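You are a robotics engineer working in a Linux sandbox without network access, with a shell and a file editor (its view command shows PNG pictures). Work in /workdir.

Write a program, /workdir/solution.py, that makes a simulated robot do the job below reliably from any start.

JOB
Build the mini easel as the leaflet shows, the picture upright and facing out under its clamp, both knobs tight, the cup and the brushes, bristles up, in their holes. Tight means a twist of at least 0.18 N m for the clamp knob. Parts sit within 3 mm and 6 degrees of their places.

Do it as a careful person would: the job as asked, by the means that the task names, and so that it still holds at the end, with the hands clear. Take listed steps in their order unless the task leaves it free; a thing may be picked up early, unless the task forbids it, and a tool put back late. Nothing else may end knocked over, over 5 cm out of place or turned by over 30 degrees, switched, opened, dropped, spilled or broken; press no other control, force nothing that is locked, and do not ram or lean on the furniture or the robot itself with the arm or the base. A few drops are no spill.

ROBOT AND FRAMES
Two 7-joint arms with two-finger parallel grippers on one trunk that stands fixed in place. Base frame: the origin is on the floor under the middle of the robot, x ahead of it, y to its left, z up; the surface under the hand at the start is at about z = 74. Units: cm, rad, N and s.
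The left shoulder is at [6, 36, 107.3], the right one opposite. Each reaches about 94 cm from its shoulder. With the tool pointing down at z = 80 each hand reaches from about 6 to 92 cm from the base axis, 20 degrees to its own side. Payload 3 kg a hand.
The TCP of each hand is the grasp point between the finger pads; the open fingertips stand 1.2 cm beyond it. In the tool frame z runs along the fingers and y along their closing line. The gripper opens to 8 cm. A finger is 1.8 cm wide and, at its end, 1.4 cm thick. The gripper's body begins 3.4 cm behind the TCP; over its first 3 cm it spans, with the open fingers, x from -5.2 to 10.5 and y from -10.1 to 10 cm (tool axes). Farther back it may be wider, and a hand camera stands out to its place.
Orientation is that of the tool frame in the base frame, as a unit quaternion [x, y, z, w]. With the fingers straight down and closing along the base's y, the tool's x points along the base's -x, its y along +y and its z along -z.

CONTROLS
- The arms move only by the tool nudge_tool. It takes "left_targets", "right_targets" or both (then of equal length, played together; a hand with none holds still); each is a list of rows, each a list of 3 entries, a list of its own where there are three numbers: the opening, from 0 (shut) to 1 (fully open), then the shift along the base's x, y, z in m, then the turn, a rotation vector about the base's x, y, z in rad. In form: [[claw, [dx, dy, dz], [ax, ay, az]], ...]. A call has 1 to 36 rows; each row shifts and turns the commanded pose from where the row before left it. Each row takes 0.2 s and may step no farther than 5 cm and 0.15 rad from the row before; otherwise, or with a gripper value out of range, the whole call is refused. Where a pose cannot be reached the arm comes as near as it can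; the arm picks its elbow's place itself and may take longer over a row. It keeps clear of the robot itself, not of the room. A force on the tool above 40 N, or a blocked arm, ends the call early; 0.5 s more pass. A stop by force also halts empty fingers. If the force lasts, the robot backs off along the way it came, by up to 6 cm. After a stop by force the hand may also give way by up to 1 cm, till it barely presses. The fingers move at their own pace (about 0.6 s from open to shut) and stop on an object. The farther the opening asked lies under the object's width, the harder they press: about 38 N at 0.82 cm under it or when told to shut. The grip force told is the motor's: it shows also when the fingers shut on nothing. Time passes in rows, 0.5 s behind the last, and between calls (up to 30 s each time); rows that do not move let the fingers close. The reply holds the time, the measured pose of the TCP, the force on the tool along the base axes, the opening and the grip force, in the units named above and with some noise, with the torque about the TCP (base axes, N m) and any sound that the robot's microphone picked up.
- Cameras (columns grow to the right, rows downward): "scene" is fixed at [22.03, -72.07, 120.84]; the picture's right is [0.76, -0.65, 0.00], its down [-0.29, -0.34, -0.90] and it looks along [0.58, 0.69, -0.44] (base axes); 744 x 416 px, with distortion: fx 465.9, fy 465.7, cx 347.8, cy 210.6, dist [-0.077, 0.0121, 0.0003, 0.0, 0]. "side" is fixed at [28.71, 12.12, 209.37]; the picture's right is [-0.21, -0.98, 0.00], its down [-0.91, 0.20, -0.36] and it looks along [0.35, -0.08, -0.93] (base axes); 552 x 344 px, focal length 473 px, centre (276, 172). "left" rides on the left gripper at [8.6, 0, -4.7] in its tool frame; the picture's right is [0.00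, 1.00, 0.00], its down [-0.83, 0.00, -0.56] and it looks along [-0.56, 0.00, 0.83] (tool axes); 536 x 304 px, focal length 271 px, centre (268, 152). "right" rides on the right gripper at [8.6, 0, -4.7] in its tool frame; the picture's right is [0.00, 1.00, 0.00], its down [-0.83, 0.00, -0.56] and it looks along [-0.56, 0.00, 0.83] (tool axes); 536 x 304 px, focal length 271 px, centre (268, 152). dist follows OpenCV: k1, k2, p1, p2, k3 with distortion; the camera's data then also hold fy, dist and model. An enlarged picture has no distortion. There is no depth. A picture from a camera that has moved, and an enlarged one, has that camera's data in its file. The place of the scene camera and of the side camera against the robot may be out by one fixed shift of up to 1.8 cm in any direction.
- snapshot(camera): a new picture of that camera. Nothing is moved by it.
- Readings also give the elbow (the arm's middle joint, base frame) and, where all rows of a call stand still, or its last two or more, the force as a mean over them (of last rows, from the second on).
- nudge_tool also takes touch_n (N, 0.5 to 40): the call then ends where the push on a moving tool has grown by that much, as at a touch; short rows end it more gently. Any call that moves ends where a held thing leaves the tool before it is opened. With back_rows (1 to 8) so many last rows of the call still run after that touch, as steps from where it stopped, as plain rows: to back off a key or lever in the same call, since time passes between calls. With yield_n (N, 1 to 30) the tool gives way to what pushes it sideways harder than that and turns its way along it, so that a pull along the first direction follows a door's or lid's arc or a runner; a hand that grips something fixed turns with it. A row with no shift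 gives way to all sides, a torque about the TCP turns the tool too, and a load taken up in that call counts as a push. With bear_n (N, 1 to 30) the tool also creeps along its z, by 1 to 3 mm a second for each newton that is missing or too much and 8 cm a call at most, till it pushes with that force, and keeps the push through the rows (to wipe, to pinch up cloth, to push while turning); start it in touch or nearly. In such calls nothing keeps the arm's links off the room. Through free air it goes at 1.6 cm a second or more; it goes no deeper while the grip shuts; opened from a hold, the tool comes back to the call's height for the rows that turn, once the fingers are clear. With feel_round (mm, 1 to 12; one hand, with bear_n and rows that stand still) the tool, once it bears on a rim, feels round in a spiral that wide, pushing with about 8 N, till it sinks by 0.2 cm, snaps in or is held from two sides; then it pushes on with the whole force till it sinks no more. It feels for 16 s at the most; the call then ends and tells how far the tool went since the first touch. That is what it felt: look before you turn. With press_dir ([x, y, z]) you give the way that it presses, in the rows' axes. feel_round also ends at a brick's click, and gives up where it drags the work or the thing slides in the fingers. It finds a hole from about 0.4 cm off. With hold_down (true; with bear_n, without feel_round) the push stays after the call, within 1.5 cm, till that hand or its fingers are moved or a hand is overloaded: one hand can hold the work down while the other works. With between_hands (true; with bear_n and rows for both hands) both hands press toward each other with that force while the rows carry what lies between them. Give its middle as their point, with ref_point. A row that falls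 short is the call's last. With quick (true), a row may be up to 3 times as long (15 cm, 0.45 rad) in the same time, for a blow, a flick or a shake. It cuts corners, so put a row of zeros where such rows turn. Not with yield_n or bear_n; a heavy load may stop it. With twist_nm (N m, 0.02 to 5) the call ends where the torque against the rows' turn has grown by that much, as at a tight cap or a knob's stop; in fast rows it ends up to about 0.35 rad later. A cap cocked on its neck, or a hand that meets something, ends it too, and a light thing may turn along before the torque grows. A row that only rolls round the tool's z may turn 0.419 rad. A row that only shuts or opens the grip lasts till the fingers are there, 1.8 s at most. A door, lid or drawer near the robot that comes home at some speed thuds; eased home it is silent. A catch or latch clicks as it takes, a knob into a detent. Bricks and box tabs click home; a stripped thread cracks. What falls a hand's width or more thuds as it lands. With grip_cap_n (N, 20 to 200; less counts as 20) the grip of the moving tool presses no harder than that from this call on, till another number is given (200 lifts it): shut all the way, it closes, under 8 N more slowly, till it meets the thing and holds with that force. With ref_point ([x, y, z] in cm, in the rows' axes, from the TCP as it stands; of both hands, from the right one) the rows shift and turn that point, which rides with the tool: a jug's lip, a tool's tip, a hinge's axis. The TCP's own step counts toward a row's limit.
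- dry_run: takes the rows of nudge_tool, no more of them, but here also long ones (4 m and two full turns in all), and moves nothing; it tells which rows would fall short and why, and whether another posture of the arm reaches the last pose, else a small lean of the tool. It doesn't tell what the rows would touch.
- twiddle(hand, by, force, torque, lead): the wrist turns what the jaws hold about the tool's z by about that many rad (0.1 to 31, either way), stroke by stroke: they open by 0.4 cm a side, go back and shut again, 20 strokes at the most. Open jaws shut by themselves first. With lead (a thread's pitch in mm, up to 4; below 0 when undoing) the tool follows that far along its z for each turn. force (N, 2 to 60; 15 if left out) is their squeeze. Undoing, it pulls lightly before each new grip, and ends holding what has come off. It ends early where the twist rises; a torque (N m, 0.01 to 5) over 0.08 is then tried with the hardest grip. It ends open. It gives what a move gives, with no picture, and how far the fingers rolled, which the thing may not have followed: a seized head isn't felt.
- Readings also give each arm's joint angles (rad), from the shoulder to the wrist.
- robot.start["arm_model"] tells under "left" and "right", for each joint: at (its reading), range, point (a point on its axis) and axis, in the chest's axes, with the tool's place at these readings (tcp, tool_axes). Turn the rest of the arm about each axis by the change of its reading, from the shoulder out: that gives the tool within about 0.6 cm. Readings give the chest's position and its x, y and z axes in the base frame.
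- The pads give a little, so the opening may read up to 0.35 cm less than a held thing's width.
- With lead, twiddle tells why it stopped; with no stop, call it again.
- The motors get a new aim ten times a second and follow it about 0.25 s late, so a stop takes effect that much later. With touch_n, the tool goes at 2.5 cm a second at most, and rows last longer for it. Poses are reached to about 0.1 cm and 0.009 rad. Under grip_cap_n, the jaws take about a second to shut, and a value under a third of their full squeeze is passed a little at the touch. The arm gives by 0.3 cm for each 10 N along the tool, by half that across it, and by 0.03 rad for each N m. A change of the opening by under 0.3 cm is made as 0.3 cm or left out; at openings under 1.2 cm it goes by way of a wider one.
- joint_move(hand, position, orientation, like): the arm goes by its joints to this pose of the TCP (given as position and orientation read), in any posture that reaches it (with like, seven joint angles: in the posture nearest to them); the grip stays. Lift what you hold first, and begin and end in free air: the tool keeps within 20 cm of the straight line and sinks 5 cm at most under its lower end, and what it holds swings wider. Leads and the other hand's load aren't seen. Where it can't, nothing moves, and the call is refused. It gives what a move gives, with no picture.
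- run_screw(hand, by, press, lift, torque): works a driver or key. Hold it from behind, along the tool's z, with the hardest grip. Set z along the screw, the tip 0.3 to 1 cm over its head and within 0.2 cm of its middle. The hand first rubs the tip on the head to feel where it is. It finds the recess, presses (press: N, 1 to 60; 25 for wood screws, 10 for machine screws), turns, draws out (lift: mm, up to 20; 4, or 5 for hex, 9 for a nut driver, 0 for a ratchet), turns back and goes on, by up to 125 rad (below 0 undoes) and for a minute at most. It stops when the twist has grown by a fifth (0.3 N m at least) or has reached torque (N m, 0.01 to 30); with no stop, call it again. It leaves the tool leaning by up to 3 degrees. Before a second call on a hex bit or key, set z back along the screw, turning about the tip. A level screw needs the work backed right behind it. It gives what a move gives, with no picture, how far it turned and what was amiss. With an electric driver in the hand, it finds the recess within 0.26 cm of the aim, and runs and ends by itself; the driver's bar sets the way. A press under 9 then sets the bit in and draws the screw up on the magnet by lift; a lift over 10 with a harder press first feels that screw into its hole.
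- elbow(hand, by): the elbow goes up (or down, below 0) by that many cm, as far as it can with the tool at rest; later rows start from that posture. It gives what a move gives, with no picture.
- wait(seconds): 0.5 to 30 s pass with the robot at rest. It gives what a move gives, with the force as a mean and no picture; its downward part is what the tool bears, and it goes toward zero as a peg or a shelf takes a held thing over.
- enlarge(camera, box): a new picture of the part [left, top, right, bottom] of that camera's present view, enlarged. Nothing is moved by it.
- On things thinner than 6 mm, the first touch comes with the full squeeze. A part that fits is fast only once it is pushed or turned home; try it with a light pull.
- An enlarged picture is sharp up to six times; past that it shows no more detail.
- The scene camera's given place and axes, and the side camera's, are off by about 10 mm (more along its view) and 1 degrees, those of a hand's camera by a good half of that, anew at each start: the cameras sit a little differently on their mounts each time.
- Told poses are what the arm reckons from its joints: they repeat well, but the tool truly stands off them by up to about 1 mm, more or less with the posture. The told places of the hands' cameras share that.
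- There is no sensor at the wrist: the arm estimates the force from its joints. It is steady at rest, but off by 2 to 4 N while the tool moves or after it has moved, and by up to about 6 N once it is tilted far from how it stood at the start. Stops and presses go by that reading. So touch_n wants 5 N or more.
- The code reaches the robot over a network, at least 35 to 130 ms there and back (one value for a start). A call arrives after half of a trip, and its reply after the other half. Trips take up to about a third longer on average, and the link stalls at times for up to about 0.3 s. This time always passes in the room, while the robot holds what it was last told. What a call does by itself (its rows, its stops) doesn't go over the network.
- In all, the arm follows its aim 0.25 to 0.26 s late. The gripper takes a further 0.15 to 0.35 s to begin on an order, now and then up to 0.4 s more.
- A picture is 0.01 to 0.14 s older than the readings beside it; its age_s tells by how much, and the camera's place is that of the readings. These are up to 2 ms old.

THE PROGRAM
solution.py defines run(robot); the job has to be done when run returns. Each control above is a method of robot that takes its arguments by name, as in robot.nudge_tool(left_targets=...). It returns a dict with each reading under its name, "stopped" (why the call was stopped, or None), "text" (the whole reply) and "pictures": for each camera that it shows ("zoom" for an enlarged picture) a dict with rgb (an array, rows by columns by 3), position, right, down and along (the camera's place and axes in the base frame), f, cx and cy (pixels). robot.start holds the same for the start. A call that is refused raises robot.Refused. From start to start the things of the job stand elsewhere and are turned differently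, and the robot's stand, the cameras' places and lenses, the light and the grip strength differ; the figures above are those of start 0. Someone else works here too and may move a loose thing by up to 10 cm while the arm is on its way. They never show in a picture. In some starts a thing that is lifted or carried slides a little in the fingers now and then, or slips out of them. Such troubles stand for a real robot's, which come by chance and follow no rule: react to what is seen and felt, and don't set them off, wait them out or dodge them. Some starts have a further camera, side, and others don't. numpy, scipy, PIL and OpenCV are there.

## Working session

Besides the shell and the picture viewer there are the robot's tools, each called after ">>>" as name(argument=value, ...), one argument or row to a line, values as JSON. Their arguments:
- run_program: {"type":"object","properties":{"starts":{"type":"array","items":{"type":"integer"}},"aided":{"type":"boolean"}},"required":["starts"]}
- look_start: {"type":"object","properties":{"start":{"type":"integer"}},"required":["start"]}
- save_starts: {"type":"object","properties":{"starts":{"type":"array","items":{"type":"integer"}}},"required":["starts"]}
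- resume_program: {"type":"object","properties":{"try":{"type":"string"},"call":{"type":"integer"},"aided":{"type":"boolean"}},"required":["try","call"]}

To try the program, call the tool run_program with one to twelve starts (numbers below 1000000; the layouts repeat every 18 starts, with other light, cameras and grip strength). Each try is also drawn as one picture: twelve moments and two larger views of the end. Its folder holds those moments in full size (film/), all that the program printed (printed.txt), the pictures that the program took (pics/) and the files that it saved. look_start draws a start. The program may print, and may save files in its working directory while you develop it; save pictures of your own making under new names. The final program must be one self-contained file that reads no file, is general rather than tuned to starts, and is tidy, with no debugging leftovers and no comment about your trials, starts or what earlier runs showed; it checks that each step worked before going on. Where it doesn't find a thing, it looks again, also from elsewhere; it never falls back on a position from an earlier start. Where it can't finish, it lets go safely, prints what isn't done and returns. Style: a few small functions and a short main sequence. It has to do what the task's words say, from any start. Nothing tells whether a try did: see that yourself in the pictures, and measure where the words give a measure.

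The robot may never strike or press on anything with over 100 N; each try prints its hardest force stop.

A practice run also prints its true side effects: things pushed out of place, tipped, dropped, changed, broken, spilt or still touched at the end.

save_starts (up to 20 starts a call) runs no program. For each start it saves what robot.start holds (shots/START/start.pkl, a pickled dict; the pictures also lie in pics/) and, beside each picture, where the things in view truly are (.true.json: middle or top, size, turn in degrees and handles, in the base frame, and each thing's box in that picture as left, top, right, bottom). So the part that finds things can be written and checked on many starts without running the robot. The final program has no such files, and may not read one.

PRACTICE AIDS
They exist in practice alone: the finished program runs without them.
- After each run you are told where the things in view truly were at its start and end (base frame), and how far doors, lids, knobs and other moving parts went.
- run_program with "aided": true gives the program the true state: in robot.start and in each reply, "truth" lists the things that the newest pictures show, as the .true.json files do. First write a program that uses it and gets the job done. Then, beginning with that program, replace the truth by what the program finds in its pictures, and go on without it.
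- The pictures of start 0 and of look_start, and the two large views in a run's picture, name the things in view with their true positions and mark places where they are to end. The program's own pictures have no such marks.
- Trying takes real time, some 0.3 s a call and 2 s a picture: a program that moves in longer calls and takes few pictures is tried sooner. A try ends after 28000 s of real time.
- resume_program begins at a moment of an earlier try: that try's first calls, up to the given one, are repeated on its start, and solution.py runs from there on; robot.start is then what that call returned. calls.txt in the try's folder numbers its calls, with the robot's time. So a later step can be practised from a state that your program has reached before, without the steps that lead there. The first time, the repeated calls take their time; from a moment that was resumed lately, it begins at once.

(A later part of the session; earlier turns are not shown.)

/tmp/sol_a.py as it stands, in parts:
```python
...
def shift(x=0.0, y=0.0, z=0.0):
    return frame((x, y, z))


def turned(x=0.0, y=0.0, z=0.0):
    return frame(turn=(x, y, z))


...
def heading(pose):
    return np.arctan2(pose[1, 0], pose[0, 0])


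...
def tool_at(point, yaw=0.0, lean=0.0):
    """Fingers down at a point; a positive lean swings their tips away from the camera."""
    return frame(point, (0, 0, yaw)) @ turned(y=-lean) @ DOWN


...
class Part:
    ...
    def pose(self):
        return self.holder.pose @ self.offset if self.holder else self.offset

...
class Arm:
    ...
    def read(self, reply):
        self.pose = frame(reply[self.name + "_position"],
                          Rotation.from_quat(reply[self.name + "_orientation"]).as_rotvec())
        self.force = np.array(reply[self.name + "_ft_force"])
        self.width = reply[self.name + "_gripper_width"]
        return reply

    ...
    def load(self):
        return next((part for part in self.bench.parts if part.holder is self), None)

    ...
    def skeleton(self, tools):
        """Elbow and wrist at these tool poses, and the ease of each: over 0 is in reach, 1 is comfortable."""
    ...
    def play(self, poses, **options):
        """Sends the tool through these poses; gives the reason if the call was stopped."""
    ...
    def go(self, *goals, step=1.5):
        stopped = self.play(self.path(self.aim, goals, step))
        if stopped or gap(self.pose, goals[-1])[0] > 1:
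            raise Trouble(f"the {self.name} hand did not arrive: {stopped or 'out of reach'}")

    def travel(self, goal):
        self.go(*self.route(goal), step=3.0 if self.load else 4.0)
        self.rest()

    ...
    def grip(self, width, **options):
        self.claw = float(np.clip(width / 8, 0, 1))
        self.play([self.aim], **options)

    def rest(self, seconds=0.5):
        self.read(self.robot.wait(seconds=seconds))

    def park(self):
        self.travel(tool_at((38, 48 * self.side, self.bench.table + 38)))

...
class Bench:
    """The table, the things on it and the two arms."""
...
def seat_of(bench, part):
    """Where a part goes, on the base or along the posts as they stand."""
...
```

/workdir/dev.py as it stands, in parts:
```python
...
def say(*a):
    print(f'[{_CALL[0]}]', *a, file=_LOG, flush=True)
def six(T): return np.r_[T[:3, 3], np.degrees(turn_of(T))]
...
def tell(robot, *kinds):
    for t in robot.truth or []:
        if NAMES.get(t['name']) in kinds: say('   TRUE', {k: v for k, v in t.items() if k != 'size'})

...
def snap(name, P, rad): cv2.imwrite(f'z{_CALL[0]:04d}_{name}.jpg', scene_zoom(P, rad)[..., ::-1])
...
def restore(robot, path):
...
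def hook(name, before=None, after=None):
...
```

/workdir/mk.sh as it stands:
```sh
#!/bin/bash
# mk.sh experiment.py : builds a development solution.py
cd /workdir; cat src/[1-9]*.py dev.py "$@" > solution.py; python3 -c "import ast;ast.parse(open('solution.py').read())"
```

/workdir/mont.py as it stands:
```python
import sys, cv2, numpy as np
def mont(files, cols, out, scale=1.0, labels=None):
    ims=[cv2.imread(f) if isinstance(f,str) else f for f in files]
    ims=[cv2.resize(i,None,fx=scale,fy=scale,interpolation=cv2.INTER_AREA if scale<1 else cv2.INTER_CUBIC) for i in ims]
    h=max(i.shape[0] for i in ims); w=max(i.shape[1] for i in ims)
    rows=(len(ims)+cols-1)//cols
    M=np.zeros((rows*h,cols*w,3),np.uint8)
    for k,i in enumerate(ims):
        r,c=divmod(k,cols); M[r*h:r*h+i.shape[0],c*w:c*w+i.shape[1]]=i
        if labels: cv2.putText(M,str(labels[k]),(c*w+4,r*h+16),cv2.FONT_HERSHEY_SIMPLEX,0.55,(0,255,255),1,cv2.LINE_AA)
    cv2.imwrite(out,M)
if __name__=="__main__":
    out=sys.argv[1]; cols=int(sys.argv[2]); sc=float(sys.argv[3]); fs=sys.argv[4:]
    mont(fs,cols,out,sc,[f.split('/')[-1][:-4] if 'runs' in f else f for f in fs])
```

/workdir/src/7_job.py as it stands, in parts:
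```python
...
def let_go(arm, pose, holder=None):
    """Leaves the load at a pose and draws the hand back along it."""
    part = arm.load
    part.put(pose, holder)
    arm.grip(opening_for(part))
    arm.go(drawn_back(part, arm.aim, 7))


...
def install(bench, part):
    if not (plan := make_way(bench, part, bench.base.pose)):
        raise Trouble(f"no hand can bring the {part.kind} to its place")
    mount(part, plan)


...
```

>>> resume_program(
  try="030_start1",
  call=379,
  aided=true,
)

```text
start 1: the program ran to its end; ended at 812 s after 29 calls; force stops 0; side effects: none; picture: runs/031_start1/film.png
truly, at the start (base frame, cm): easel base middle [63.1, -3.7, 76.7], turned -99.0 degrees; easel post middle [80.0, 26.8, 85.7], turned -79.0 degrees; spacer block middle [49.6, 21.6, 75.1], turned -61.0 degrees; stubby brush middle [81.9, 16.5, 81.1], turned -79.0 degrees; easel post middle [81.0, 21.4, 85.7], turned -79.0 degrees; spacer block middle [48.4, 6.7, 75.1], turned -40.0 degrees; stubby brush middle [82.8, 12.0, 81.1], turned -79.0 degrees; canvas ledge middle [61.0, 20.0, 74.9], turned 56.0 degrees; posy canvas middle [77.4, -29.9, 80.1], turned -95.0 degrees; canvas clamp middle [57.7, -25.8, 74.8], turned -80.0 degrees; top rail middle [45.4, -18.6, 74.6], turned -56.0 degrees; dipping cup middle [79.8, -5.5, 76.4], turned -71.0 degrees; clamp knob middle [47.5, 14.3, 74.9], turned 139.0 degrees; clamp knob middle [43.9, 0.1, 74.9], turned -143.0 degrees; canvas holder middle [77.4, -29.9, 75.3], turned -95.0 degrees; easel leaflet middle [96.2, -18.4, 87.3], turned -84.0 degrees
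truly, at the end (base frame, cm): easel base middle [58.0, -3.9, 76.7], turned -90.0 degrees; easel post middle [62.9, -9.8, 86.8], turned 0.0 degrees; spacer block middle [61.6, 2.1, 80.2], turned -90.0 degrees; stubby brush middle [81.9, 16.5, 81.1], turned -79.0 degrees; easel post middle [62.8, 2.2, 86.8], turned -180.0 degrees; spacer block middle [61.7, -9.9, 80.2], turned -180.0 degrees; stubby brush middle [82.8, 12.0, 81.1], turned -79.0 degrees; canvas ledge middle [61.0, -3.9, 82.4], turned -90.0 degrees; posy canvas middle [61.5, -4.0, 88.2], turned -90.0 degrees; canvas clamp middle [63.3, -3.8, 93.8], turned -90.0 degrees; top rail middle [64.8, -3.8, 96.6], turned 90.0 degrees; dipping cup middle [70.0, -48.0, 76.4], turned -42.0 degrees; clamp knob middle [65.0, 2.3, 98.5], turned 159.0 degrees; clamp knob middle [43.9, 0.1, 74.9], turned -143.0 degrees; parts holder middle [81.4, 19.4, 75.5], turned -79.0 degrees; easel leaflet middle [96.2, -18.4, 87.3], turned -84.0 degrees
```

```bash
cd /workdir && cat runs/031_start1/log.txt | cut -c1-420 | sed 's/  */ /g' | grep -v "43.9, 0.1"; python3 mont.py view/a.png 4 0.45 runs/031_start1/z*.jpg runs/031_start1/fit04[4-7]*
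```

```text
[379] TAKE knob right merit 0.76 from [47.52 14.36 73.82] to [64.59 2.08 90.11] grasp [0. 0. 1.5]
[383] fit#43 knob 0.98/62 moved [-0.07 -0.03 0. -0. -0. 10.44] at [47.53 14.29 74. ]
[387] width 2.69 F [-1.3 -1.7 1.3]
[390] fit#44 base 0.84/123 moved [ 0.08 -0. -0. 0. -0. -0.06] at [58.08 -4.04 74. ]
[391] fit#45 post 0.80/15 moved [-0.01 0.01 -0. 0.55 0.54 0. ] at [60.79 1.96 75.58]
[391] fit#46 post 0.63/8 moved [ 0.01 0. 0. 0.23 -0.43 -0. ] at [ 60.84 -10.03 75.58]
[391] tips [-6.34 0.21 22.71] [ 5.75 0.24 22.71]
[393] fit#47 knob held 0.92/87 0.18/-21 0.12/-29 0.15/-24 0.08/-35 0.06/-39 0.11/-28 moved [-0.08 -0.02 0.16 -0. -0.57 0.02] at [ 69.56 -5.33 105.95]
[397] bring [ 0.04 0.08 0. -0.1 -0.36 -179.7 ] F [-0.3 -1.5 1.5]
[399] bring [ 0. -0.04 -0.05 -0.1 -0.36 -179.7 ] F [-1.2 -2. 1.3]
[401] bring TOUCH [ 0.03 -0.04 1.31 -0.1 -0.11 -179.7 ] F [ 0.2 -2.6 1.4]
[402] TRUE {'name': 'clamp knob', 'centre': [65.0, 2.3, 98.8], 'yaw': 145.0, 'tilt': 11, 'foot_top_z': [97.5, 100.1]}
[402] SAVED k1
[403] > twiddle {'hand': 'right', 'by': 6.28, 'force': 15, 'torque': 0.28, 'lead': 1.5} ['fingers rolled: 6.283', 'strokes: 4']
[403] [ 0.1 -0.14 0.77 -0.47 -0.5 -179.59] [-2. -0.2 1.5] 4.26
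[404] TRUE {'name': 'clamp knob', 'centre': [65.1, 2.3, 98.7], 'yaw': 158.0, 'tilt': 11, 'foot_top_z': [97.4, 99.9]}
[405] > twiddle {'hand': 'right', 'by': 6.28, 'force': 15, 'torque': 0.28, 'lead': 1.5} ['fingers rolled: 6.283', 'strokes: 4']
[405] [ 0.15 -0.1 0.69 0.29 -1.01 -179.64] [-0.1 -0.4 2.6] 4.06
[406] TRUE {'name': 'clamp knob', 'centre': [65.0, 2.2, 98.6], 'yaw': 159.0, 'tilt': 11, 'foot_top_z': [97.3, 99.8]}
[407] > twiddle {'hand': 'right', 'by': 6.28, 'force': 15, 'torque': 0.28, 'lead': 1.5} ['fingers rolled: 6.283', 'strokes: 4']
[407] [ 0.09 -0.14 0.66 0.78 -1.78 -179.74] [-1.4 -1.7 1.7] 4.06
[408] TRUE {'name': 'clamp knob', 'centre': [65.0, 2.3, 98.5], 'yaw': 159.0, 'tilt': 11, 'foot_top_z': [97.2, 99.7]}
```

View /workdir/view/a.png

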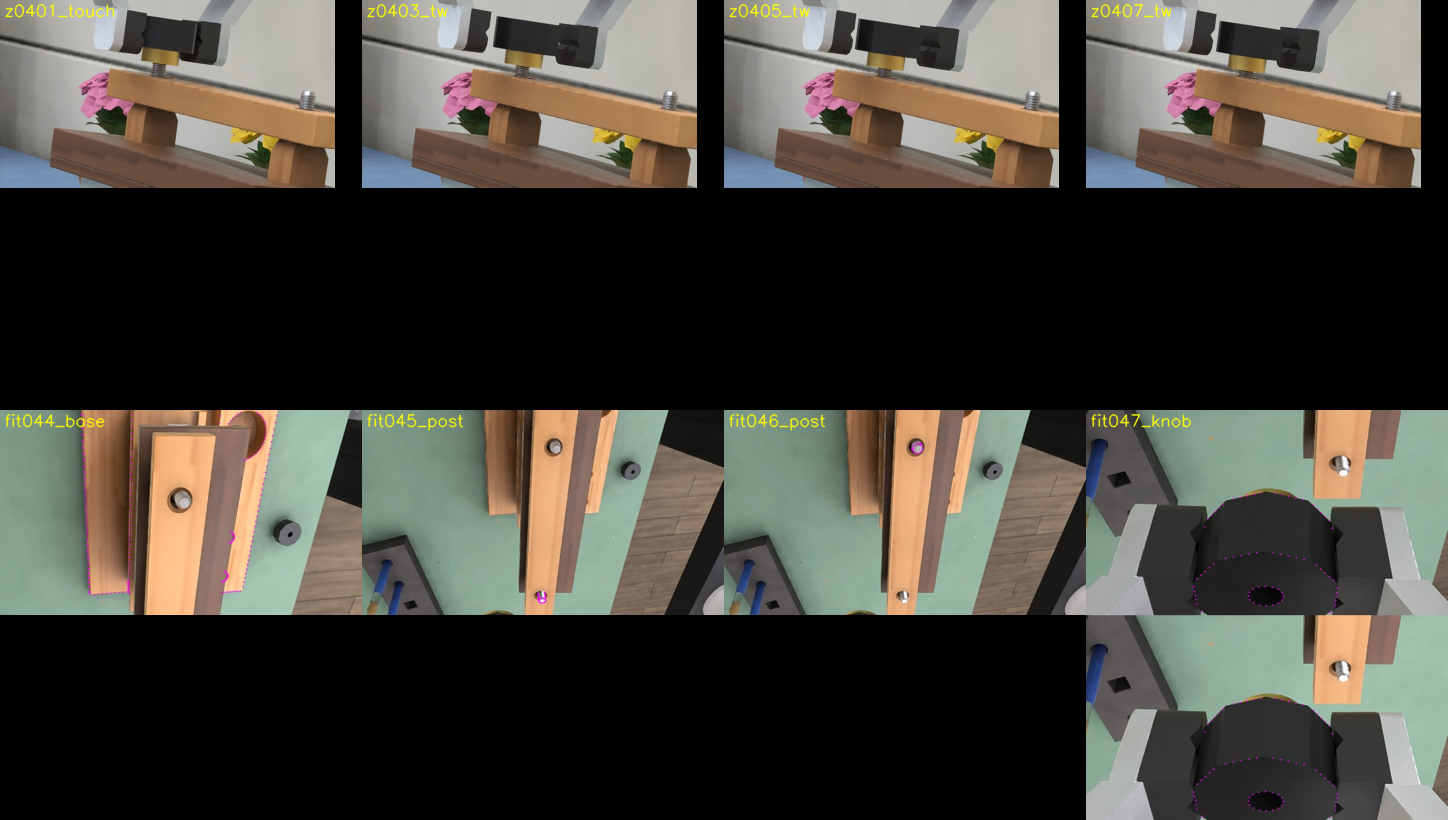

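```bash
cd /workdir && cat > x12.py <<'EOF'
@traced
def run(robot):
    bench = restore(robot, '/workdir/runs/031_start1/k1.pkl')
    part = bench.job[9]; arm = part.holder; seat = seat_of(bench, part)
    for k in range(3):
        r = arm.read(robot.twiddle(hand=arm.name, by=31, force=15, torque=0.28, lead=1.0))
        say(six(inv(seat) @ part.pose), arm.force, arm.width, {k: v for k, v in r.items() if not k.startswith(('left', 'right', 'chest', 'text', 'truth', 'pict'))})
        snap('tw', seat[:3, 3], 4); tell(robot, 'knob')
    arm.aim = arm.pose; arm.claw = arm.width / 8
    let_go(arm, seat, bench.base)
    for part in bench.job[11:]:
        install(bench, part)
EOF
./mk.sh x12.py
```

```text
(no output)
```

>>> resume_program(
  try="031_start1",
  call=402,
  aided=true,
)

```text
start 1: the program ran to its end; ended at 1017 s after 82 calls; force stops 0; side effects: none; picture: runs/032_start1/film.png
truly, at the start (base frame, cm): easel base middle [63.1, -3.7, 76.7], turned -99.0 degrees; easel post middle [80.0, 26.8, 85.7], turned -79.0 degrees; spacer block middle [49.6, 21.6, 75.1], turned -61.0 degrees; stubby brush middle [81.9, 16.5, 81.1], turned -79.0 degrees; easel post middle [81.0, 21.4, 85.7], turned -79.0 degrees; spacer block middle [48.4, 6.7, 75.1], turned -40.0 degrees; stubby brush middle [82.8, 12.0, 81.1], turned -79.0 degrees; canvas ledge middle [61.0, 20.0, 74.9], turned 56.0 degrees; posy canvas middle [77.4, -29.9, 80.1], turned -95.0 degrees; canvas clamp middle [57.7, -25.8, 74.8], turned -80.0 degrees; top rail middle [45.4, -18.6, 74.6], turned -56.0 degrees; dipping cup middle [79.8, -5.5, 76.4], turned -71.0 degrees; clamp knob middle [47.5, 14.3, 74.9], turned 139.0 degrees; clamp knob middle [43.9,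 0.1, 74.9], turned -143.0 degrees; canvas holder middle [77.4, -29.9, 75.3], turned -95.0 degrees; easel leaflet middle [96.2, -18.4, 87.3], turned -84.0 degrees
truly, at the end (base frame, cm): easel base middle [58.0, -3.9, 76.7], turned -90.0 degrees; easel post middle [62.9, -9.9, 86.8], turned 0.0 degrees; spacer block middle [61.6, 2.1, 80.2], turned -90.0 degrees; stubby brush middle [52.0, 4.1, 82.1], turned -30.0 degrees; easel post middle [62.8, 2.1, 86.8], turned 180.0 degrees; spacer block middle [61.7, -9.9, 80.2], turned -180.0 degrees; stubby brush middle [52.0, -0.5, 82.1], turned -29.0 degrees; canvas ledge middle [61.0, -3.9, 82.4], turned -90.0 degrees; posy canvas middle [61.4, -4.0, 88.2], turned -90.0 degrees; canvas clamp middle [63.3, -3.8, 93.8], turned -89.0 degrees; top rail middle [64.8, -3.9, 96.6], turned 90.0 degrees; dipping cup middle [52.1, -10.2, 77.8], turned -12.0 degrees; clamp knob middle [64.9, 2.1, 98.2], turned 112.0 degrees; clamp knob middle [43.9, 0.1, 74.9], turned -143.0 degrees; parts holder middle [81.4, 19.4, 75.5], turned -80.0 degrees; canvas holder middle [77.4, -29.9, 75.3], turned -95.0 degrees
```

```bash
cd /workdir; cat runs/032_start1/log.txt | cut -c1-420 | sed 's/  */ /g' | grep -v "43.9, 0.1"; python3 mont.py view/a.png 3 0.6 runs/032_start1/z*.jpg
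```

```text
[403] > twiddle {'hand': 'right', 'by': 31, 'force': 15, 'torque': 0.28, 'lead': 1.0} ['fingers rolled: 18.675', 'strokes: 7']
[403] [-0.02 -0.09 0.5 -0.07 -0.9 9.77] [-1. -0.3 1.7] 4.26 {'stopped': None, 't': 787.0, 'fingers rolled': 18.675, 'strokes': 7}
[404] TRUE {'name': 'clamp knob', 'centre': [65.0, 2.3, 98.5], 'yaw': 168.0, 'tilt': 11, 'foot_top_z': [97.2, 99.7]}
[405] > twiddle {'hand': 'right', 'by': 31, 'force': 15, 'torque': 0.28, 'lead': 1.0} ['fingers rolled: 15.533', 'strokes: 6']
[405] [-0.06 -0.11 0.2 -0.54 -0.11 18.87] [-0.9 -0.6 3. ] 4.06 {'stopped': None, 't': 851.0, 'fingers rolled': 15.533, 'strokes': 6}
[406] TRUE {'name': 'clamp knob', 'centre': [65.0, 2.3, 98.2], 'yaw': -3.0, 'tilt': 11, 'foot_top_z': [97.0, 99.4]}
[407] > twiddle {'hand': 'right', 'by': 31, 'force': 15, 'torque': 0.28, 'lead': 1.0} the twist at the wrist rose to the torque asked for ['fingers rolled: 4.346', 'strokes: 4']
[407] [ 0.15 -0.1 0.12 -1.41 -0.62 -179.86] [-0.5 -0.3 2.1] 4.06 {'stopped': 'the twist at the wrist rose to the torque asked for', 't': 888.4, 'fingers rolled': 4.346, 'strokes': 4}
[408] TRUE {'name': 'clamp knob', 'centre': [64.9, 2.2, 98.2], 'yaw': 113.0, 'tilt': 10, 'foot_top_z': [96.9, 99.4]}
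[410] SAVED s11
[410] TAKE cup right merit 0.76 from [ 70. -48. -0.] to [ 52.16 -10.27 30.3 ] grasp [0. 0. 4.]
[414] fit#48 cup 0.97/123 moved [-0.04 -0.07 0. -0. -0. -0. ] at [ 69.96 -48.07 74. ]
[418] width 3.86 F [-0.5 0.3 1. ]
[421] fit#49 base 0.97/180 moved [-0.15 -0.07 -0. 0. 0. 0.03] at [58.01 -3.89 74. ]
[423] fit#50 cup held 0.95/137 0.50/52 0.39/28 0.36/18 0.32/7 0.26/-12 0.12/-65 moved [-0.03 -0.04 0.13 -0.13 -0.85 0. ] at [ 60.18 -22.27 85.47]
[427] bring [ -0.01 -0. 0.05 0.32 0.04 120.41] F [ 0. -2. 3.1]
[429] bring [ 0.01 -0.02 0.01 0.32 0.04 120.41] F [-0.6 -2. 2.9]
[431] bring TOUCH [ -0.03 0.07 0.78 0.32 0.04 120.41] F [-1.5 -2.7 2.4]
[434] TRUE {'name': 'dipping cup', 'centre': [52.1, -10.2, 77.8], 'yaw': -12.0, 'tilt': 0, 'foot_top_z': [75.4, 80.2]}
[434] SAVED s12
[434] TAKE brush left merit 0.78 from [ 81.99 16.56 -49.55] to [52.01 4.07 0.33] grasp [ 0. 0. 10.5]
[440] fit#51 brush 0.95/47 moved [ 0.18 -0.22 0. -0.11 0.25 0. ] at [81.94 16.28 74.4 ]
[444] width 0.95 F [ 0.4 -1.1 -1.4]
[447] fit#52 base 0.69/167 moved [ 0.13 0.04 0. 0. 0. -0.17] at [58.06 -4.02 74. ]
[449] fit#53 brush held 0.90/70 0.78/61 0.71/54 0.62/44 0.53/33 0.50/29 0.46/23 moved [ 0.11 -0.04 0.12 -0.17 -0.05 0.05] at [48.12 8.06 80.48]
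[453] bring [-0.04 0.04 0.04 -0.35 0.36 90.27] F [-0.6 -1.8 0.9]
[455] bring [ 0.04 -0.01 -0.03 -0.35 0.36 90.27] F [-0.4 -0.9 1.1]
[457] bring TOUCH [-0.01 0.09 0.66 -0.08 0.28 90.29] F [-0.4 -1.4 2.2]
[460] TRUE {'name': 'stubby brush', 'centre': [52.0, 4.1, 82.1], 'yaw': -30.0, 'tilt': 0, 'foot_top_z': [75.4, 88.9]}
[460] TRUE {'name': 'stubby brush', 'centre': [82.8, 12.0, 81.1], 'yaw': -79.0, 'tilt': 0, 'foot_top_z': [74.4, 87.9]}
[460] SAVED s13
[460] TAKE brush left merit 0.39 from [ 82.8 12.14 -19.55] to [52.09 -0.54 30.16] grasp [ 0. 0. 10.5]
[464] fit#54 brush 0.95/47 moved [ 0. -0.25 0. -0.01 0.11 0. ] at [82.72 11.9 74.4 ]
[468] width 0.92 F [ 1. 0. -2.4]
[471] fit#55 base 0.91/226 moved [ 0.01 0.08 0. 0. -0. 0.03] at [58.13 -4.03 74. ]
[473] fit#56 brush held 0.89/69 0.83/66 0.76/59 0.69/52 0.60/42 0.53/33 0.48/26 moved [ 0.24 -0.02 0.07 -0.08 -0.58 0.02] at [40.19 3.54 85.37]
[477] bring [ -0.03 0. -0.02 -0.05 -0.17 119.92] F [0.3 0.3 0.7]
[479] bring [ -0.01 0.01 -0.03 -0.05 -0.17 119.92] F [1.1 0.1 0.9]
[481] bring TOUCH [ -0.03 -0.01 0.61 -0.15 -0.08 119.92] F [0.6 0.7 1.4]
[484] TRUE {'name': 'stubby brush', 'centre': [52.0, 4.1, 82.1], 'yaw': -30.0, 'tilt': 0, 'foot_top_z': [75.4, 88.9]}
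[484] TRUE {'name': 'stubby brush', 'centre': [52.0, -0.5, 82.1], 'yaw': -29.0, 'tilt': 0, 'foot_top_z': [75.4, 88.9]}
```

View /workdir/view/a.png

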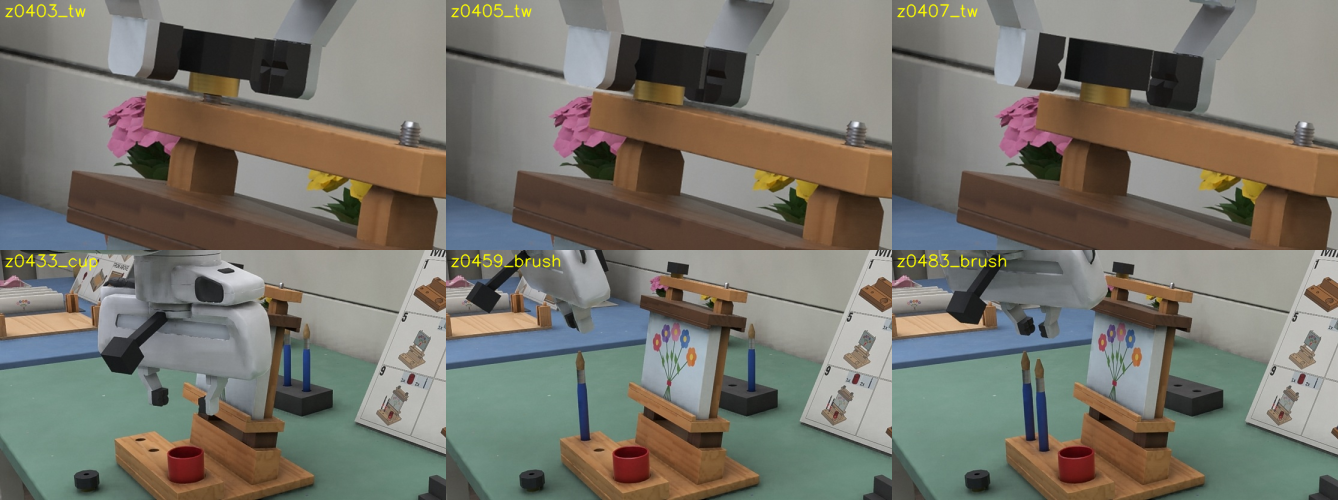

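```bash
cd /workdir && python3 - <<'EOF'
import pickle,numpy as np
s=pickle.load(open('shots/3/start.pkl','rb'))
for n in ('left','right'): print(n,np.round(s['arm_model'][n]['range'],2).tolist(), s[n+'_joint angles'], np.round(s['arm_model'][n]['axis'][0],2))
EOF
cat > x12.py <<'EOF'
@traced
def run(robot):
    bench = restore(robot, '/workdir/runs/031_start1/k1.pkl')
    part = bench.job[9]; arm = part.holder; seat = seat_of(bench, part)
    arm.read(robot.start); arm.aim = arm.pose
    arm.grip(0); arm.rest(1)
    def tq(tag):
        r = arm.read(robot.wait(seconds=0.6)); say(tag, 'roll %.3f' % heading(inv(t0) @ arm.pose), 'tq %.3f' % (arm.pose[:3, 2] @ r[arm.name + '_torque']), arm.force, arm.width)
    t0 = arm.pose; tq('start')
    for k in range(7):
        arm.play([arm.aim @ turned(z=0.025)]); tq('+')
    snap('a', seat[:3, 3], 6); tell(robot, 'knob', 'base')
    for k in range(16):
        arm.play([arm.aim @ turned(z=-0.05)]); tq('-')
    snap('a', seat[:3, 3], 6); tell(robot, 'knob', 'base')
EOF
./mk.sh x12.py
```

```text
left [[-2.86, 2.86], [-1.73, 1.73], [-2.86, 2.86], [0.1, 3.04], [-2.86, 2.86], [-0.58, 3.12], [-3.65, 2.08]] [0.15, 0.093, 0.089, 1.951, -0.009, 1.098, 0.243] [ 0.  0. -1.]
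right [[-2.86, 2.86], [-1.73, 1.73], [-2.86, 2.86], [0.1, 3.04], [-2.86, 2.86], [-0.58, 3.12], [-3.65, 2.08]] [0.103, -0.225, 0.105, 2.381, 0.028, 0.986, 0.19] [0. 0. 1.]
```

>>> resume_program(
  try="032_start1",
  call=407,
  aided=true,
)

```text
start 1: the program ran to its end; ended at 937 s after 51 calls; force stops 0; side effects: easel knob is still touched; picture: runs/033_start1/film.png
truly, at the start (base frame, cm): easel base middle [63.1, -3.7, 76.7], turned -99.0 degrees; easel post middle [80.0, 26.8, 85.7], turned -79.0 degrees; spacer block middle [49.6, 21.6, 75.1], turned -61.0 degrees; stubby brush middle [81.9, 16.5, 81.1], turned -79.0 degrees; easel post middle [81.0, 21.4, 85.7], turned -79.0 degrees; spacer block middle [48.4, 6.7, 75.1], turned -40.0 degrees; stubby brush middle [82.8, 12.0, 81.1], turned -79.0 degrees; canvas ledge middle [61.0, 20.0, 74.9], turned 56.0 degrees; posy canvas middle [77.4, -29.9, 80.1], turned -95.0 degrees; canvas clamp middle [57.7, -25.8, 74.8], turned -80.0 degrees; top rail middle [45.4, -18.6, 74.6], turned -56.0 degrees; dipping cup middle [79.8, -5.5, 76.4], turned -71.0 degrees; clamp knob middle [47.5, 14.3, 74.9], turned 139.0 degrees; clamp knob middle [43.9, 0.1, 74.9], turned -143.0 degrees; canvas holder middle [77.4, -29.9, 75.3], turned -95.0 degrees; easel leaflet middle [96.2, -18.4, 87.3], turned -84.0 degrees
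truly, at the end (base frame, cm): easel base middle [58.1, -3.9, 76.7], turned -90.0 degrees; easel post middle [63.0, -9.9, 86.8], turned 0.0 degrees; spacer block middle [61.7, 2.1, 80.2], turned -89.0 degrees; stubby brush middle [81.9, 16.5, 81.1], turned -79.0 degrees; easel post middle [62.9, 2.1, 86.8], turned -180.0 degrees; spacer block middle [61.7, -9.9, 80.2], turned -180.0 degrees; stubby brush middle [82.8, 12.0, 81.1], turned -79.0 degrees; canvas ledge middle [61.1, -3.9, 82.4], turned -90.0 degrees; posy canvas middle [61.5, -4.0, 88.2], turned -90.0 degrees; canvas clamp middle [63.4, -3.9, 93.8], turned -89.0 degrees; top rail middle [64.9, -3.9, 96.6], turned 91.0 degrees; dipping cup middle [70.0, -48.0, 76.4], turned -42.0 degrees; clamp knob middle [65.0, 2.1, 98.2], turned 148.0 degrees; clamp knob middle [43.9, 0.1, 74.9], turned -143.0 degrees; parts holder middle [81.4, 19.4, 75.5], turned -79.0 degrees; easel leaflet middle [96.2, -18.4, 87.3], turned -84.0 degrees
```

```bash
cd /workdir && cat runs/033_start1/log.txt | cut -c1-150 | sed 's/  */ /g' | grep -v "43.9, 0.1"; cat > x13.py <<'EOF'
hook('Arm.read', None, lambda r, arm, rep: say('  q', arm.name[0], np.array(rep[arm.name + '_joint angles']), arm.pose[:3, 3].round(0), np.round(rep[arm.name + '_elbow'])))
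@traced
def run(robot):
    bench = restore(robot, '/workdir/runs/030_start3/s6.pkl')
    install(bench, bench.job[6])
EOF
./mk.sh x13.py
```

```text
[405] start roll -0.000 tq -0.037 [-0.5 -0.4 2.2] 2.55
[407] + roll 0.018 tq -0.168 [-1.1 -1.2 2.4] 2.55
[409] + roll 0.040 tq -0.356 [-1.9 -1.8 2.2] 2.55
[411] + roll 0.062 tq -0.404 [-1.2 -0.9 2. ] 2.55
[413] + roll 0.085 tq -0.389 [-1.3 -0.5 2.5] 2.55
[415] + roll 0.112 tq -0.337 [-1.5 -0.3 2.1] 2.55
[417] + roll 0.135 tq -0.410 [-1.4 -1. 2.2] 2.55
[419] + roll 0.160 tq -0.336 [-0.5 -0.4 1.5] 2.55
[420] TRUE {'name': 'easel base', 'centre': [58.0, -3.9, 76.7], 'yaw': -90.0, 'tilt': 0, 'foot_top_z': [74.0, 79.4]}
[420] TRUE {'name': 'clamp knob', 'centre': [64.9, 2.2, 98.2], 'yaw': 104.0, 'tilt': 10, 'foot_top_z': [96.9, 99.4]}
[422] - roll 0.123 tq -0.083 [ 0.6 -1.3 2.2] 2.55
[424] - roll 0.081 tq 0.164 [-1.1 -1.5 2.9] 2.55
[426] - roll 0.035 tq 0.179 [-2. -1.4 2. ] 2.55
[428] - roll -0.016 tq 0.159 [-2.7 -0.9 2.3] 2.55
[430] - roll -0.067 tq 0.135 [-2.1 -0.5 2.1] 2.55
[432] - roll -0.115 tq 0.090 [-2.4 -2.6 2.3] 2.55
[434] - roll -0.171 tq 0.043 [-2.5 -1.4 1.5] 2.55
[436] - roll -0.222 tq 0.013 [-1.4 -0.6 0.6] 2.55
[438] - roll -0.269 tq 0.105 [-1.7 -2. 0.9] 2.55
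[440] - roll -0.318 tq 0.037 [-2.2 -1.5 1.4] 2.55
[442] - roll -0.369 tq -0.088 [-2.7 -2.2 0.2] 2.55
[444] - roll -0.420 tq -0.037 [-2. -0.7 -0.3] 2.55
[446] - roll -0.472 tq -0.030 [-2.1 -0.4 0. ] 2.55
[448] - roll -0.524 tq 0.001 [-1.1 -0.7 0.6] 2.55
[450] - roll -0.576 tq 0.012 [-1.6 -0.1 0.6] 2.55
[452] - roll -0.620 tq -0.075 [-1.4 -0.2 1.1] 2.55
[453] TRUE {'name': 'easel base', 'centre': [58.1, -3.9, 76.7], 'yaw': -90.0, 'tilt': 0, 'foot_top_z': [74.0, 79.4]}
[453] TRUE {'name': 'clamp knob', 'centre': [65.0, 2.1, 98.2], 'yaw': 148.0, 'tilt': 11, 'foot_top_z': [96.9, 99.5]}
```

>>> resume_program(
  try="030_start3",
  call=285,
  aided=true,
)

```text
start 3: the program ran to its end; ended at 544 s after 12 calls; force stops 0; side effects: easel picture is still touched; picture: runs/034_start3/film.png
truly, at the start (base frame, cm): easel base middle [62.2, -11.7, 76.7], turned 16.0 degrees; easel post middle [66.1, 27.4, 85.7], turned -88.0 degrees; spacer block middle [39.3, 19.2, 75.1], turned -116.0 degrees; stubby brush middle [66.4, 16.9, 81.1], turned -88.0 degrees; easel post middle [66.3, 21.9, 85.7], turned -88.0 degrees; spacer block middle [44.0, 8.9, 75.1], turned 153.0 degrees; stubby brush middle [66.6, 12.4, 81.1], turned -88.0 degrees; canvas ledge middle [44.4, 34.7, 74.9], turned -96.0 degrees; posy canvas middle [68.6, -36.6, 80.1], turned -94.0 degrees; canvas clamp middle [56.9, -34.8, 74.8], turned -93.0 degrees; top rail middle [40.2, -33.8, 74.6], turned 71.0 degrees; dipping cup middle [44.4, -0.2, 76.4], turned -89.0 degrees; clamp knob middle [82.1, -4.9, 74.9], turned 96.0 degrees; clamp knob middle [49.7, 10.1, 74.9], turned 83.0 degrees; parts holder middle [66.4, 19.9, 75.5], turned -88.0 degrees; canvas holder middle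 [68.6, -36.6, 75.3], turned -94.0 degrees
truly, at the end (base frame, cm): easel base middle [58.0, -8.0, 76.7], turned -90.0 degrees; easel post middle [62.8, -14.1, 86.8], turned 0.0 degrees; spacer block middle [61.7, -2.0, 80.2], turned 180.0 degrees; stubby brush middle [66.4, 16.9, 81.1], turned -88.0 degrees; easel post middle [62.8, -2.1, 86.8], turned 180.0 degrees; spacer block middle [61.6, -14.0, 80.2], turned 90.0 degrees; stubby brush middle [66.6, 12.4, 81.1], turned -88.0 degrees; canvas ledge middle [61.0, -8.1, 82.4], turned -90.0 degrees; posy canvas middle [60.3, 0.3, 107.4], turned -91.0 degrees; canvas clamp middle [56.9, -34.8, 74.8], turned -93.0 degrees; top rail middle [40.2, -33.8, 74.6], turned 71.0 degrees; dipping cup middle [44.4, -0.2, 76.4], turned -89.0 degrees; clamp knob middle [37.9, -12.0, 74.9], turned -55.0 degrees; clamp knob middle [49.7, 10.1, 74.9], turned 83.0 degrees; parts holder middle [66.4, 19.9, 75.5], turned -88.0 degrees
Refused: row 1 steps farther than a row can; nothing moved
```

```bash
cd /workdir; grep " q " runs/034_start3/log.txt | cut -c1-150 | sed 's/  */ /g'
```

```text
[286] q l [ 0.46 -0.89 -0.64 2.55 -0.49 1.39 0.11] [ 38. 48. 112.] [-10. 49. 132.]
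[287] q l [ 0.46 -0.89 -0.64 2.55 -0.49 1.39 0.11] [ 38. 48. 112.] [-10. 49. 132.]
[288] q r [ 0.57 -0.95 -0.71 2.54 -0.57 1.45 0.19] [ 38. -48. 112.] [-10. -52. 131.]
[289] q r [ 2.13 -0.81 -1.96 1.84 -0.85 1.1 -1.01] [ 69. -37. 94.] [ 26. -53. 127.]
[290] q r [ 2.13 -0.81 -1.96 1.84 -0.85 1.1 -1.01] [ 69. -37. 94.] [ 26. -53. 127.]
[292] q r [ 2.18 -0.87 -2.04 1.86 -0.93 1.03 -0.97] [ 69. -37. 89.] [ 27. -54. 125.]
[293] q r [ 2.21 -0.93 -2.1 1.85 -0.99 0.99 -0.94] [ 69. -37. 85.] [ 28. -54. 123.]
[294] q r [ 2.21 -0.93 -2.1 1.85 -0.99 0.99 -0.94] [ 69. -37. 85.] [ 28. -54. 123.]
[295] q r [ 2.17 -0.88 -2.03 1.86 -0.94 1.04 -0.97] [ 69. -37. 89.] [ 27. -54. 124.]
[296] q r [ 2.86 -1.05 -1.57 1.26 -0.91 1.81 -0.51] [ 61. 0. 112.] [ 35. -36. 123.]
```

```bash
cd /workdir && cat > x13.py <<'EOF'
@traced
def run(robot):
    bench = Bench(robot)
    def q(arm, tag):
        rep = arm.read(robot.wait(seconds=0.5)); arm.aim = arm.pose
        say(tag, arm.name[0], np.array(rep[arm.name + '_joint angles']), arm.pose[:3, 3].round(0), np.round(rep[arm.name + '_elbow']), 'model', arm.skeleton(arm.pose[None])[0][0].round(0))
    for arm in bench.arms: arm.go(shift(z=bench.table + 38 - arm.pose[2, 3]) @ arm.pose)
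    bench.arms[0].park()
    arm = bench.arms[1]; q(arm, 'up')
    def tour():
        for x, y, z, yaw in ((70, -30, 112, 0), (38, -48, 112, 0), (69, -37, 108, 1.4), (60, 0, 112, 1.4), (36, -12, 108, 0), (62, 5, 108, 1.5), (36, -36, 105, -1), (62, 5, 108, -1), (38, -48, 112, 0), (62, 5, 108, 0)):
            try: arm.travel(tool_at((x, y, z), yaw))
            except Exception as e: say(e)
            q(arm, 'at')
    tour()
    arm.travel(tool_at((66, -30, 112)))
    robot.joint_move(hand='right', position=arm.pose[:3, 3].tolist(), orientation=Rotation.from_matrix(arm.pose[:3, :3]).as_quat().tolist(), like=[0, 0.3, 0, 1.6, 0, 1.2, 0.15]); q(arm, 'jm')
    tour()
    arm.park(); q(arm, 'park'); robot.elbow(hand='right', by=20); q(arm, 'elbow')
    arm.travel(tool_at((69, -37, 108), 1.4)); q(arm, 'at'); robot.elbow(hand='right', by=20); q(arm, 'elbow')
EOF
./mk.sh x13.py
```

```text
(no output)
```

>>> run_program(
  starts=[3],
  aided=true,
)

```text
start 3: the program ran to its end; ended at 159 s after 79 calls; force stops 0; side effects: none; picture: runs/035_start3/film.png
truly, at the start (base frame, cm): easel base middle [62.2, -11.7, 76.7], turned 16.0 degrees; easel post middle [66.1, 27.4, 85.7], turned -88.0 degrees; spacer block middle [39.3, 19.2, 75.1], turned -116.0 degrees; stubby brush middle [66.4, 16.9, 81.1], turned -88.0 degrees; easel post middle [66.3, 21.9, 85.7], turned -88.0 degrees; spacer block middle [44.0, 8.9, 75.1], turned 153.0 degrees; stubby brush middle [66.6, 12.4, 81.1], turned -88.0 degrees; canvas ledge middle [44.4, 34.7, 74.9], turned -96.0 degrees; posy canvas middle [68.6, -36.6, 80.1], turned -94.0 degrees; canvas clamp middle [56.9, -34.8, 74.8], turned -93.0 degrees; top rail middle [40.2, -33.8, 74.6], turned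 71.0 degrees; dipping cup middle [44.4, -0.2, 76.4], turned -89.0 degrees; clamp knob middle [82.1, -4.9, 74.9], turned 96.0 degrees; clamp knob middle [49.7, 10.1, 74.9], turned 83.0 degrees; parts holder middle [66.4, 19.9, 75.5], turned -88.0 degrees; canvas holder middle [68.6, -36.6, 75.3], turned -94.0 degrees
truly, at the end (base frame, cm): easel base middle [62.2, -11.7, 76.7], turned 16.0 degrees; easel post middle [66.1, 27.4, 85.7], turned -88.0 degrees; spacer block middle [39.3, 19.2, 75.1], turned -116.0 degrees; stubby brush middle [66.4, 16.9, 81.1], turned -88.0 degrees; easel post middle [66.3, 21.9, 85.7], turned -88.0 degrees; spacer block middle [44.0, 8.9, 75.1], turned 153.0 degrees; stubby brush middle [66.6, 12.4, 81.1], turned -88.0 degrees; canvas ledge middle [44.4, 34.7, 74.9], turned -96.0 degrees; posy canvas middle [68.6, -36.6, 80.1], turned -94.0 degrees; canvas clamp middle [56.9, -34.8, 74.8], turned -93.0 degrees; top rail middle [40.2, -33.8, 74.6], turned 71.0 degrees; dipping cup middle [44.4, -0.2, 76.4], turned -89.0 degrees; clamp knob middle [82.1, -4.9, 74.9], turned 96.0 degrees; clamp knob middle [49.7, 10.1, 74.9], turned 83.0 degrees; canvas holder middle [68.6, -36.6, 75.3], turned -94.0 degrees; easel leaflet middle [90.9, -37.7, 87.3], turned -93.0 degrees
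```

```bash
cd /workdir && cat runs/035_start3/log.txt | cut -c1-220 | sed 's/  */ /g'
```

```text
[5] up r [ 0.1 -0.29 0.1 2.25 0.03 1.18 0.19] [ 51. -26. 112.] [ 5. -35. 140.] model [ 5. -36. 140.]
[8] at r [ 0.05 0.27 0.05 1.59 -0.01 1.28 0.1 ] [ 70. -30. 112.] [ 22. -35. 136.] model [ 22. -34. 136.]
[11] at r [-0.16 -0.69 -0.17 2.57 -0.11 1.26 -0.25] [ 38. -48. 112.] [ -8. -35. 137.] model [ -7. -31. 137.]
[14] at r [ 0.13 0.25 -0.16 1.72 0.04 1.18 -1.45] [ 69. -37. 108.] [ 22. -35. 136.] model [ 22. -36. 136.]
[17] at r [ 0.49 0.29 0.11 1.56 -0.03 1.29 -0.79] [ 60. 0. 112.] [ 20. -27. 135.] model [ 20. -27. 135.]
[20] at r [ 0.5 -0.52 0.16 2.56 0.09 1.1 0.6 ] [ 36. -12. 108.] [ -2. -39. 139.] model [ -1. -41. 139.]
[23] at r [ 0.52 0.47 0.15 1.4 -0.08 1.28 -0.82] [ 62. 5. 108.] [ 24. -24. 132.] model [ 23. -23. 132.]
[26] at r [ 0.03 -0.8 -0.03 2.83 -0.03 1.11 1.02] [ 36. -36. 105.] [-11. -37. 135.] model [-11. -36. 135.]
[29] at r [ 0.36 0.48 0.36 1.41 -0.17 1.28 1.73] [ 62. 5. 108.] [ 25. -26. 132.] model [ 23. -23. 132.]
[32] at r [-0.03 -0.71 -0.27 2.57 -0.18 1.27 -0.19] [ 38. -48. 112.] [ -9. -38. 136.] model [ -7. -31. 137.]
[35] at r [ 0.43 0.48 0.27 1.4 -0.13 1.29 0.71] [ 62. 5. 108.] [ 25. -25. 132.] model [ 23. -23. 132.]
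[39] jm r [ 0.03 0.13 0.07 1.77 -0.01 1.23 0.11] [ 66. -30. 112.] [ 18. -35. 138.] model [ 18. -35. 138.]
[42] at r [ 0.11 0.26 -0.02 1.59 0.01 1.28 0.09] [ 70. -30. 112.] [ 22. -34. 136.] model [ 22. -34. 136.]
[45] at r [-0.1 -0.7 -0.21 2.57 -0.14 1.26 -0.22] [ 38. -48. 112.] [ -8. -36. 137.] model [ -7. -31. 137.]
[48] at r [ 0.18 0.25 -0.22 1.73 0.06 1.17 -1.45] [ 69. -37. 108.] [ 22. -35. 136.] model [ 22. -36. 136.]
[51] at r [ 0.58 0.29 0. 1.56 -0. 1.29 -0.81] [ 60. -0. 112.] [ 20. -27. 135.] model [ 20. -27. 135.]
[54] at r [ 0.58 -0.52 0.09 2.56 0.05 1.09 0.62] [ 36. -12. 108.] [ -1. -40. 139.] model [ -1. -41. 139.]
[57] at r [ 0.58 0.46 0.07 1.4 -0.04 1.28 -0.85] [ 62. 5. 108.] [ 24. -24. 132.] model [ 23. -23. 132.]
[60] at r [ 0.11 -0.8 -0.1 2.82 -0.09 1.11 1.07] [ 36. -36. 105.] [-11. -39. 135.] model [-11. -36. 135.]
[63] at r [ 0.42 0.47 0.27 1.41 -0.12 1.28 1.7 ] [ 62. 5. 108.] [ 25. -25. 132.] model [ 23. -23. 132.]
[66] at r [ 0.04 -0.73 -0.33 2.57 -0.23 1.28 -0.14] [ 38. -48. 112.] [ -9. -39. 136.] model [ -7. -31. 137.]
[69] at r [ 0.49 0.47 0.18 1.39 -0.08 1.29 0.68] [ 62. 5. 108.] [ 24. -24. 132.] model [ 23. -23. 132.]
[72] park r [ 0.04 -0.73 -0.33 2.57 -0.22 1.28 -0.15] [ 38. -48. 112.] [ -9. -39. 136.] model [ -7. -31. 137.]
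[73] > elbow {'hand': 'right', 'by': 20} ['right hand out of reach, approached as far as the arm can: row 1']
[74] elbow r [-0.12 -0.7 -0.2 2.57 -0.13 1.26 -0.23] [ 38. -48. 112.] [ -8. -36. 137.] model [ -7. -31. 137.]
[77] at r [ 0.17 0.25 -0.21 1.73 0.05 1.17 -1.45] [ 69. -37. 108.] [ 22. -35. 136.] model [ 22. -36. 136.]
[78] > elbow {'hand': 'right', 'by': 20} ['right hand out of reach, approached as far as the arm can: row 1']
[79] elbow r [ 0.17 0.25 -0.21 1.73 0.05 1.17 -1.45] [ 69. -37. 108.] [ 22. -35. 136.] model [ 22. -36. 136.]
```

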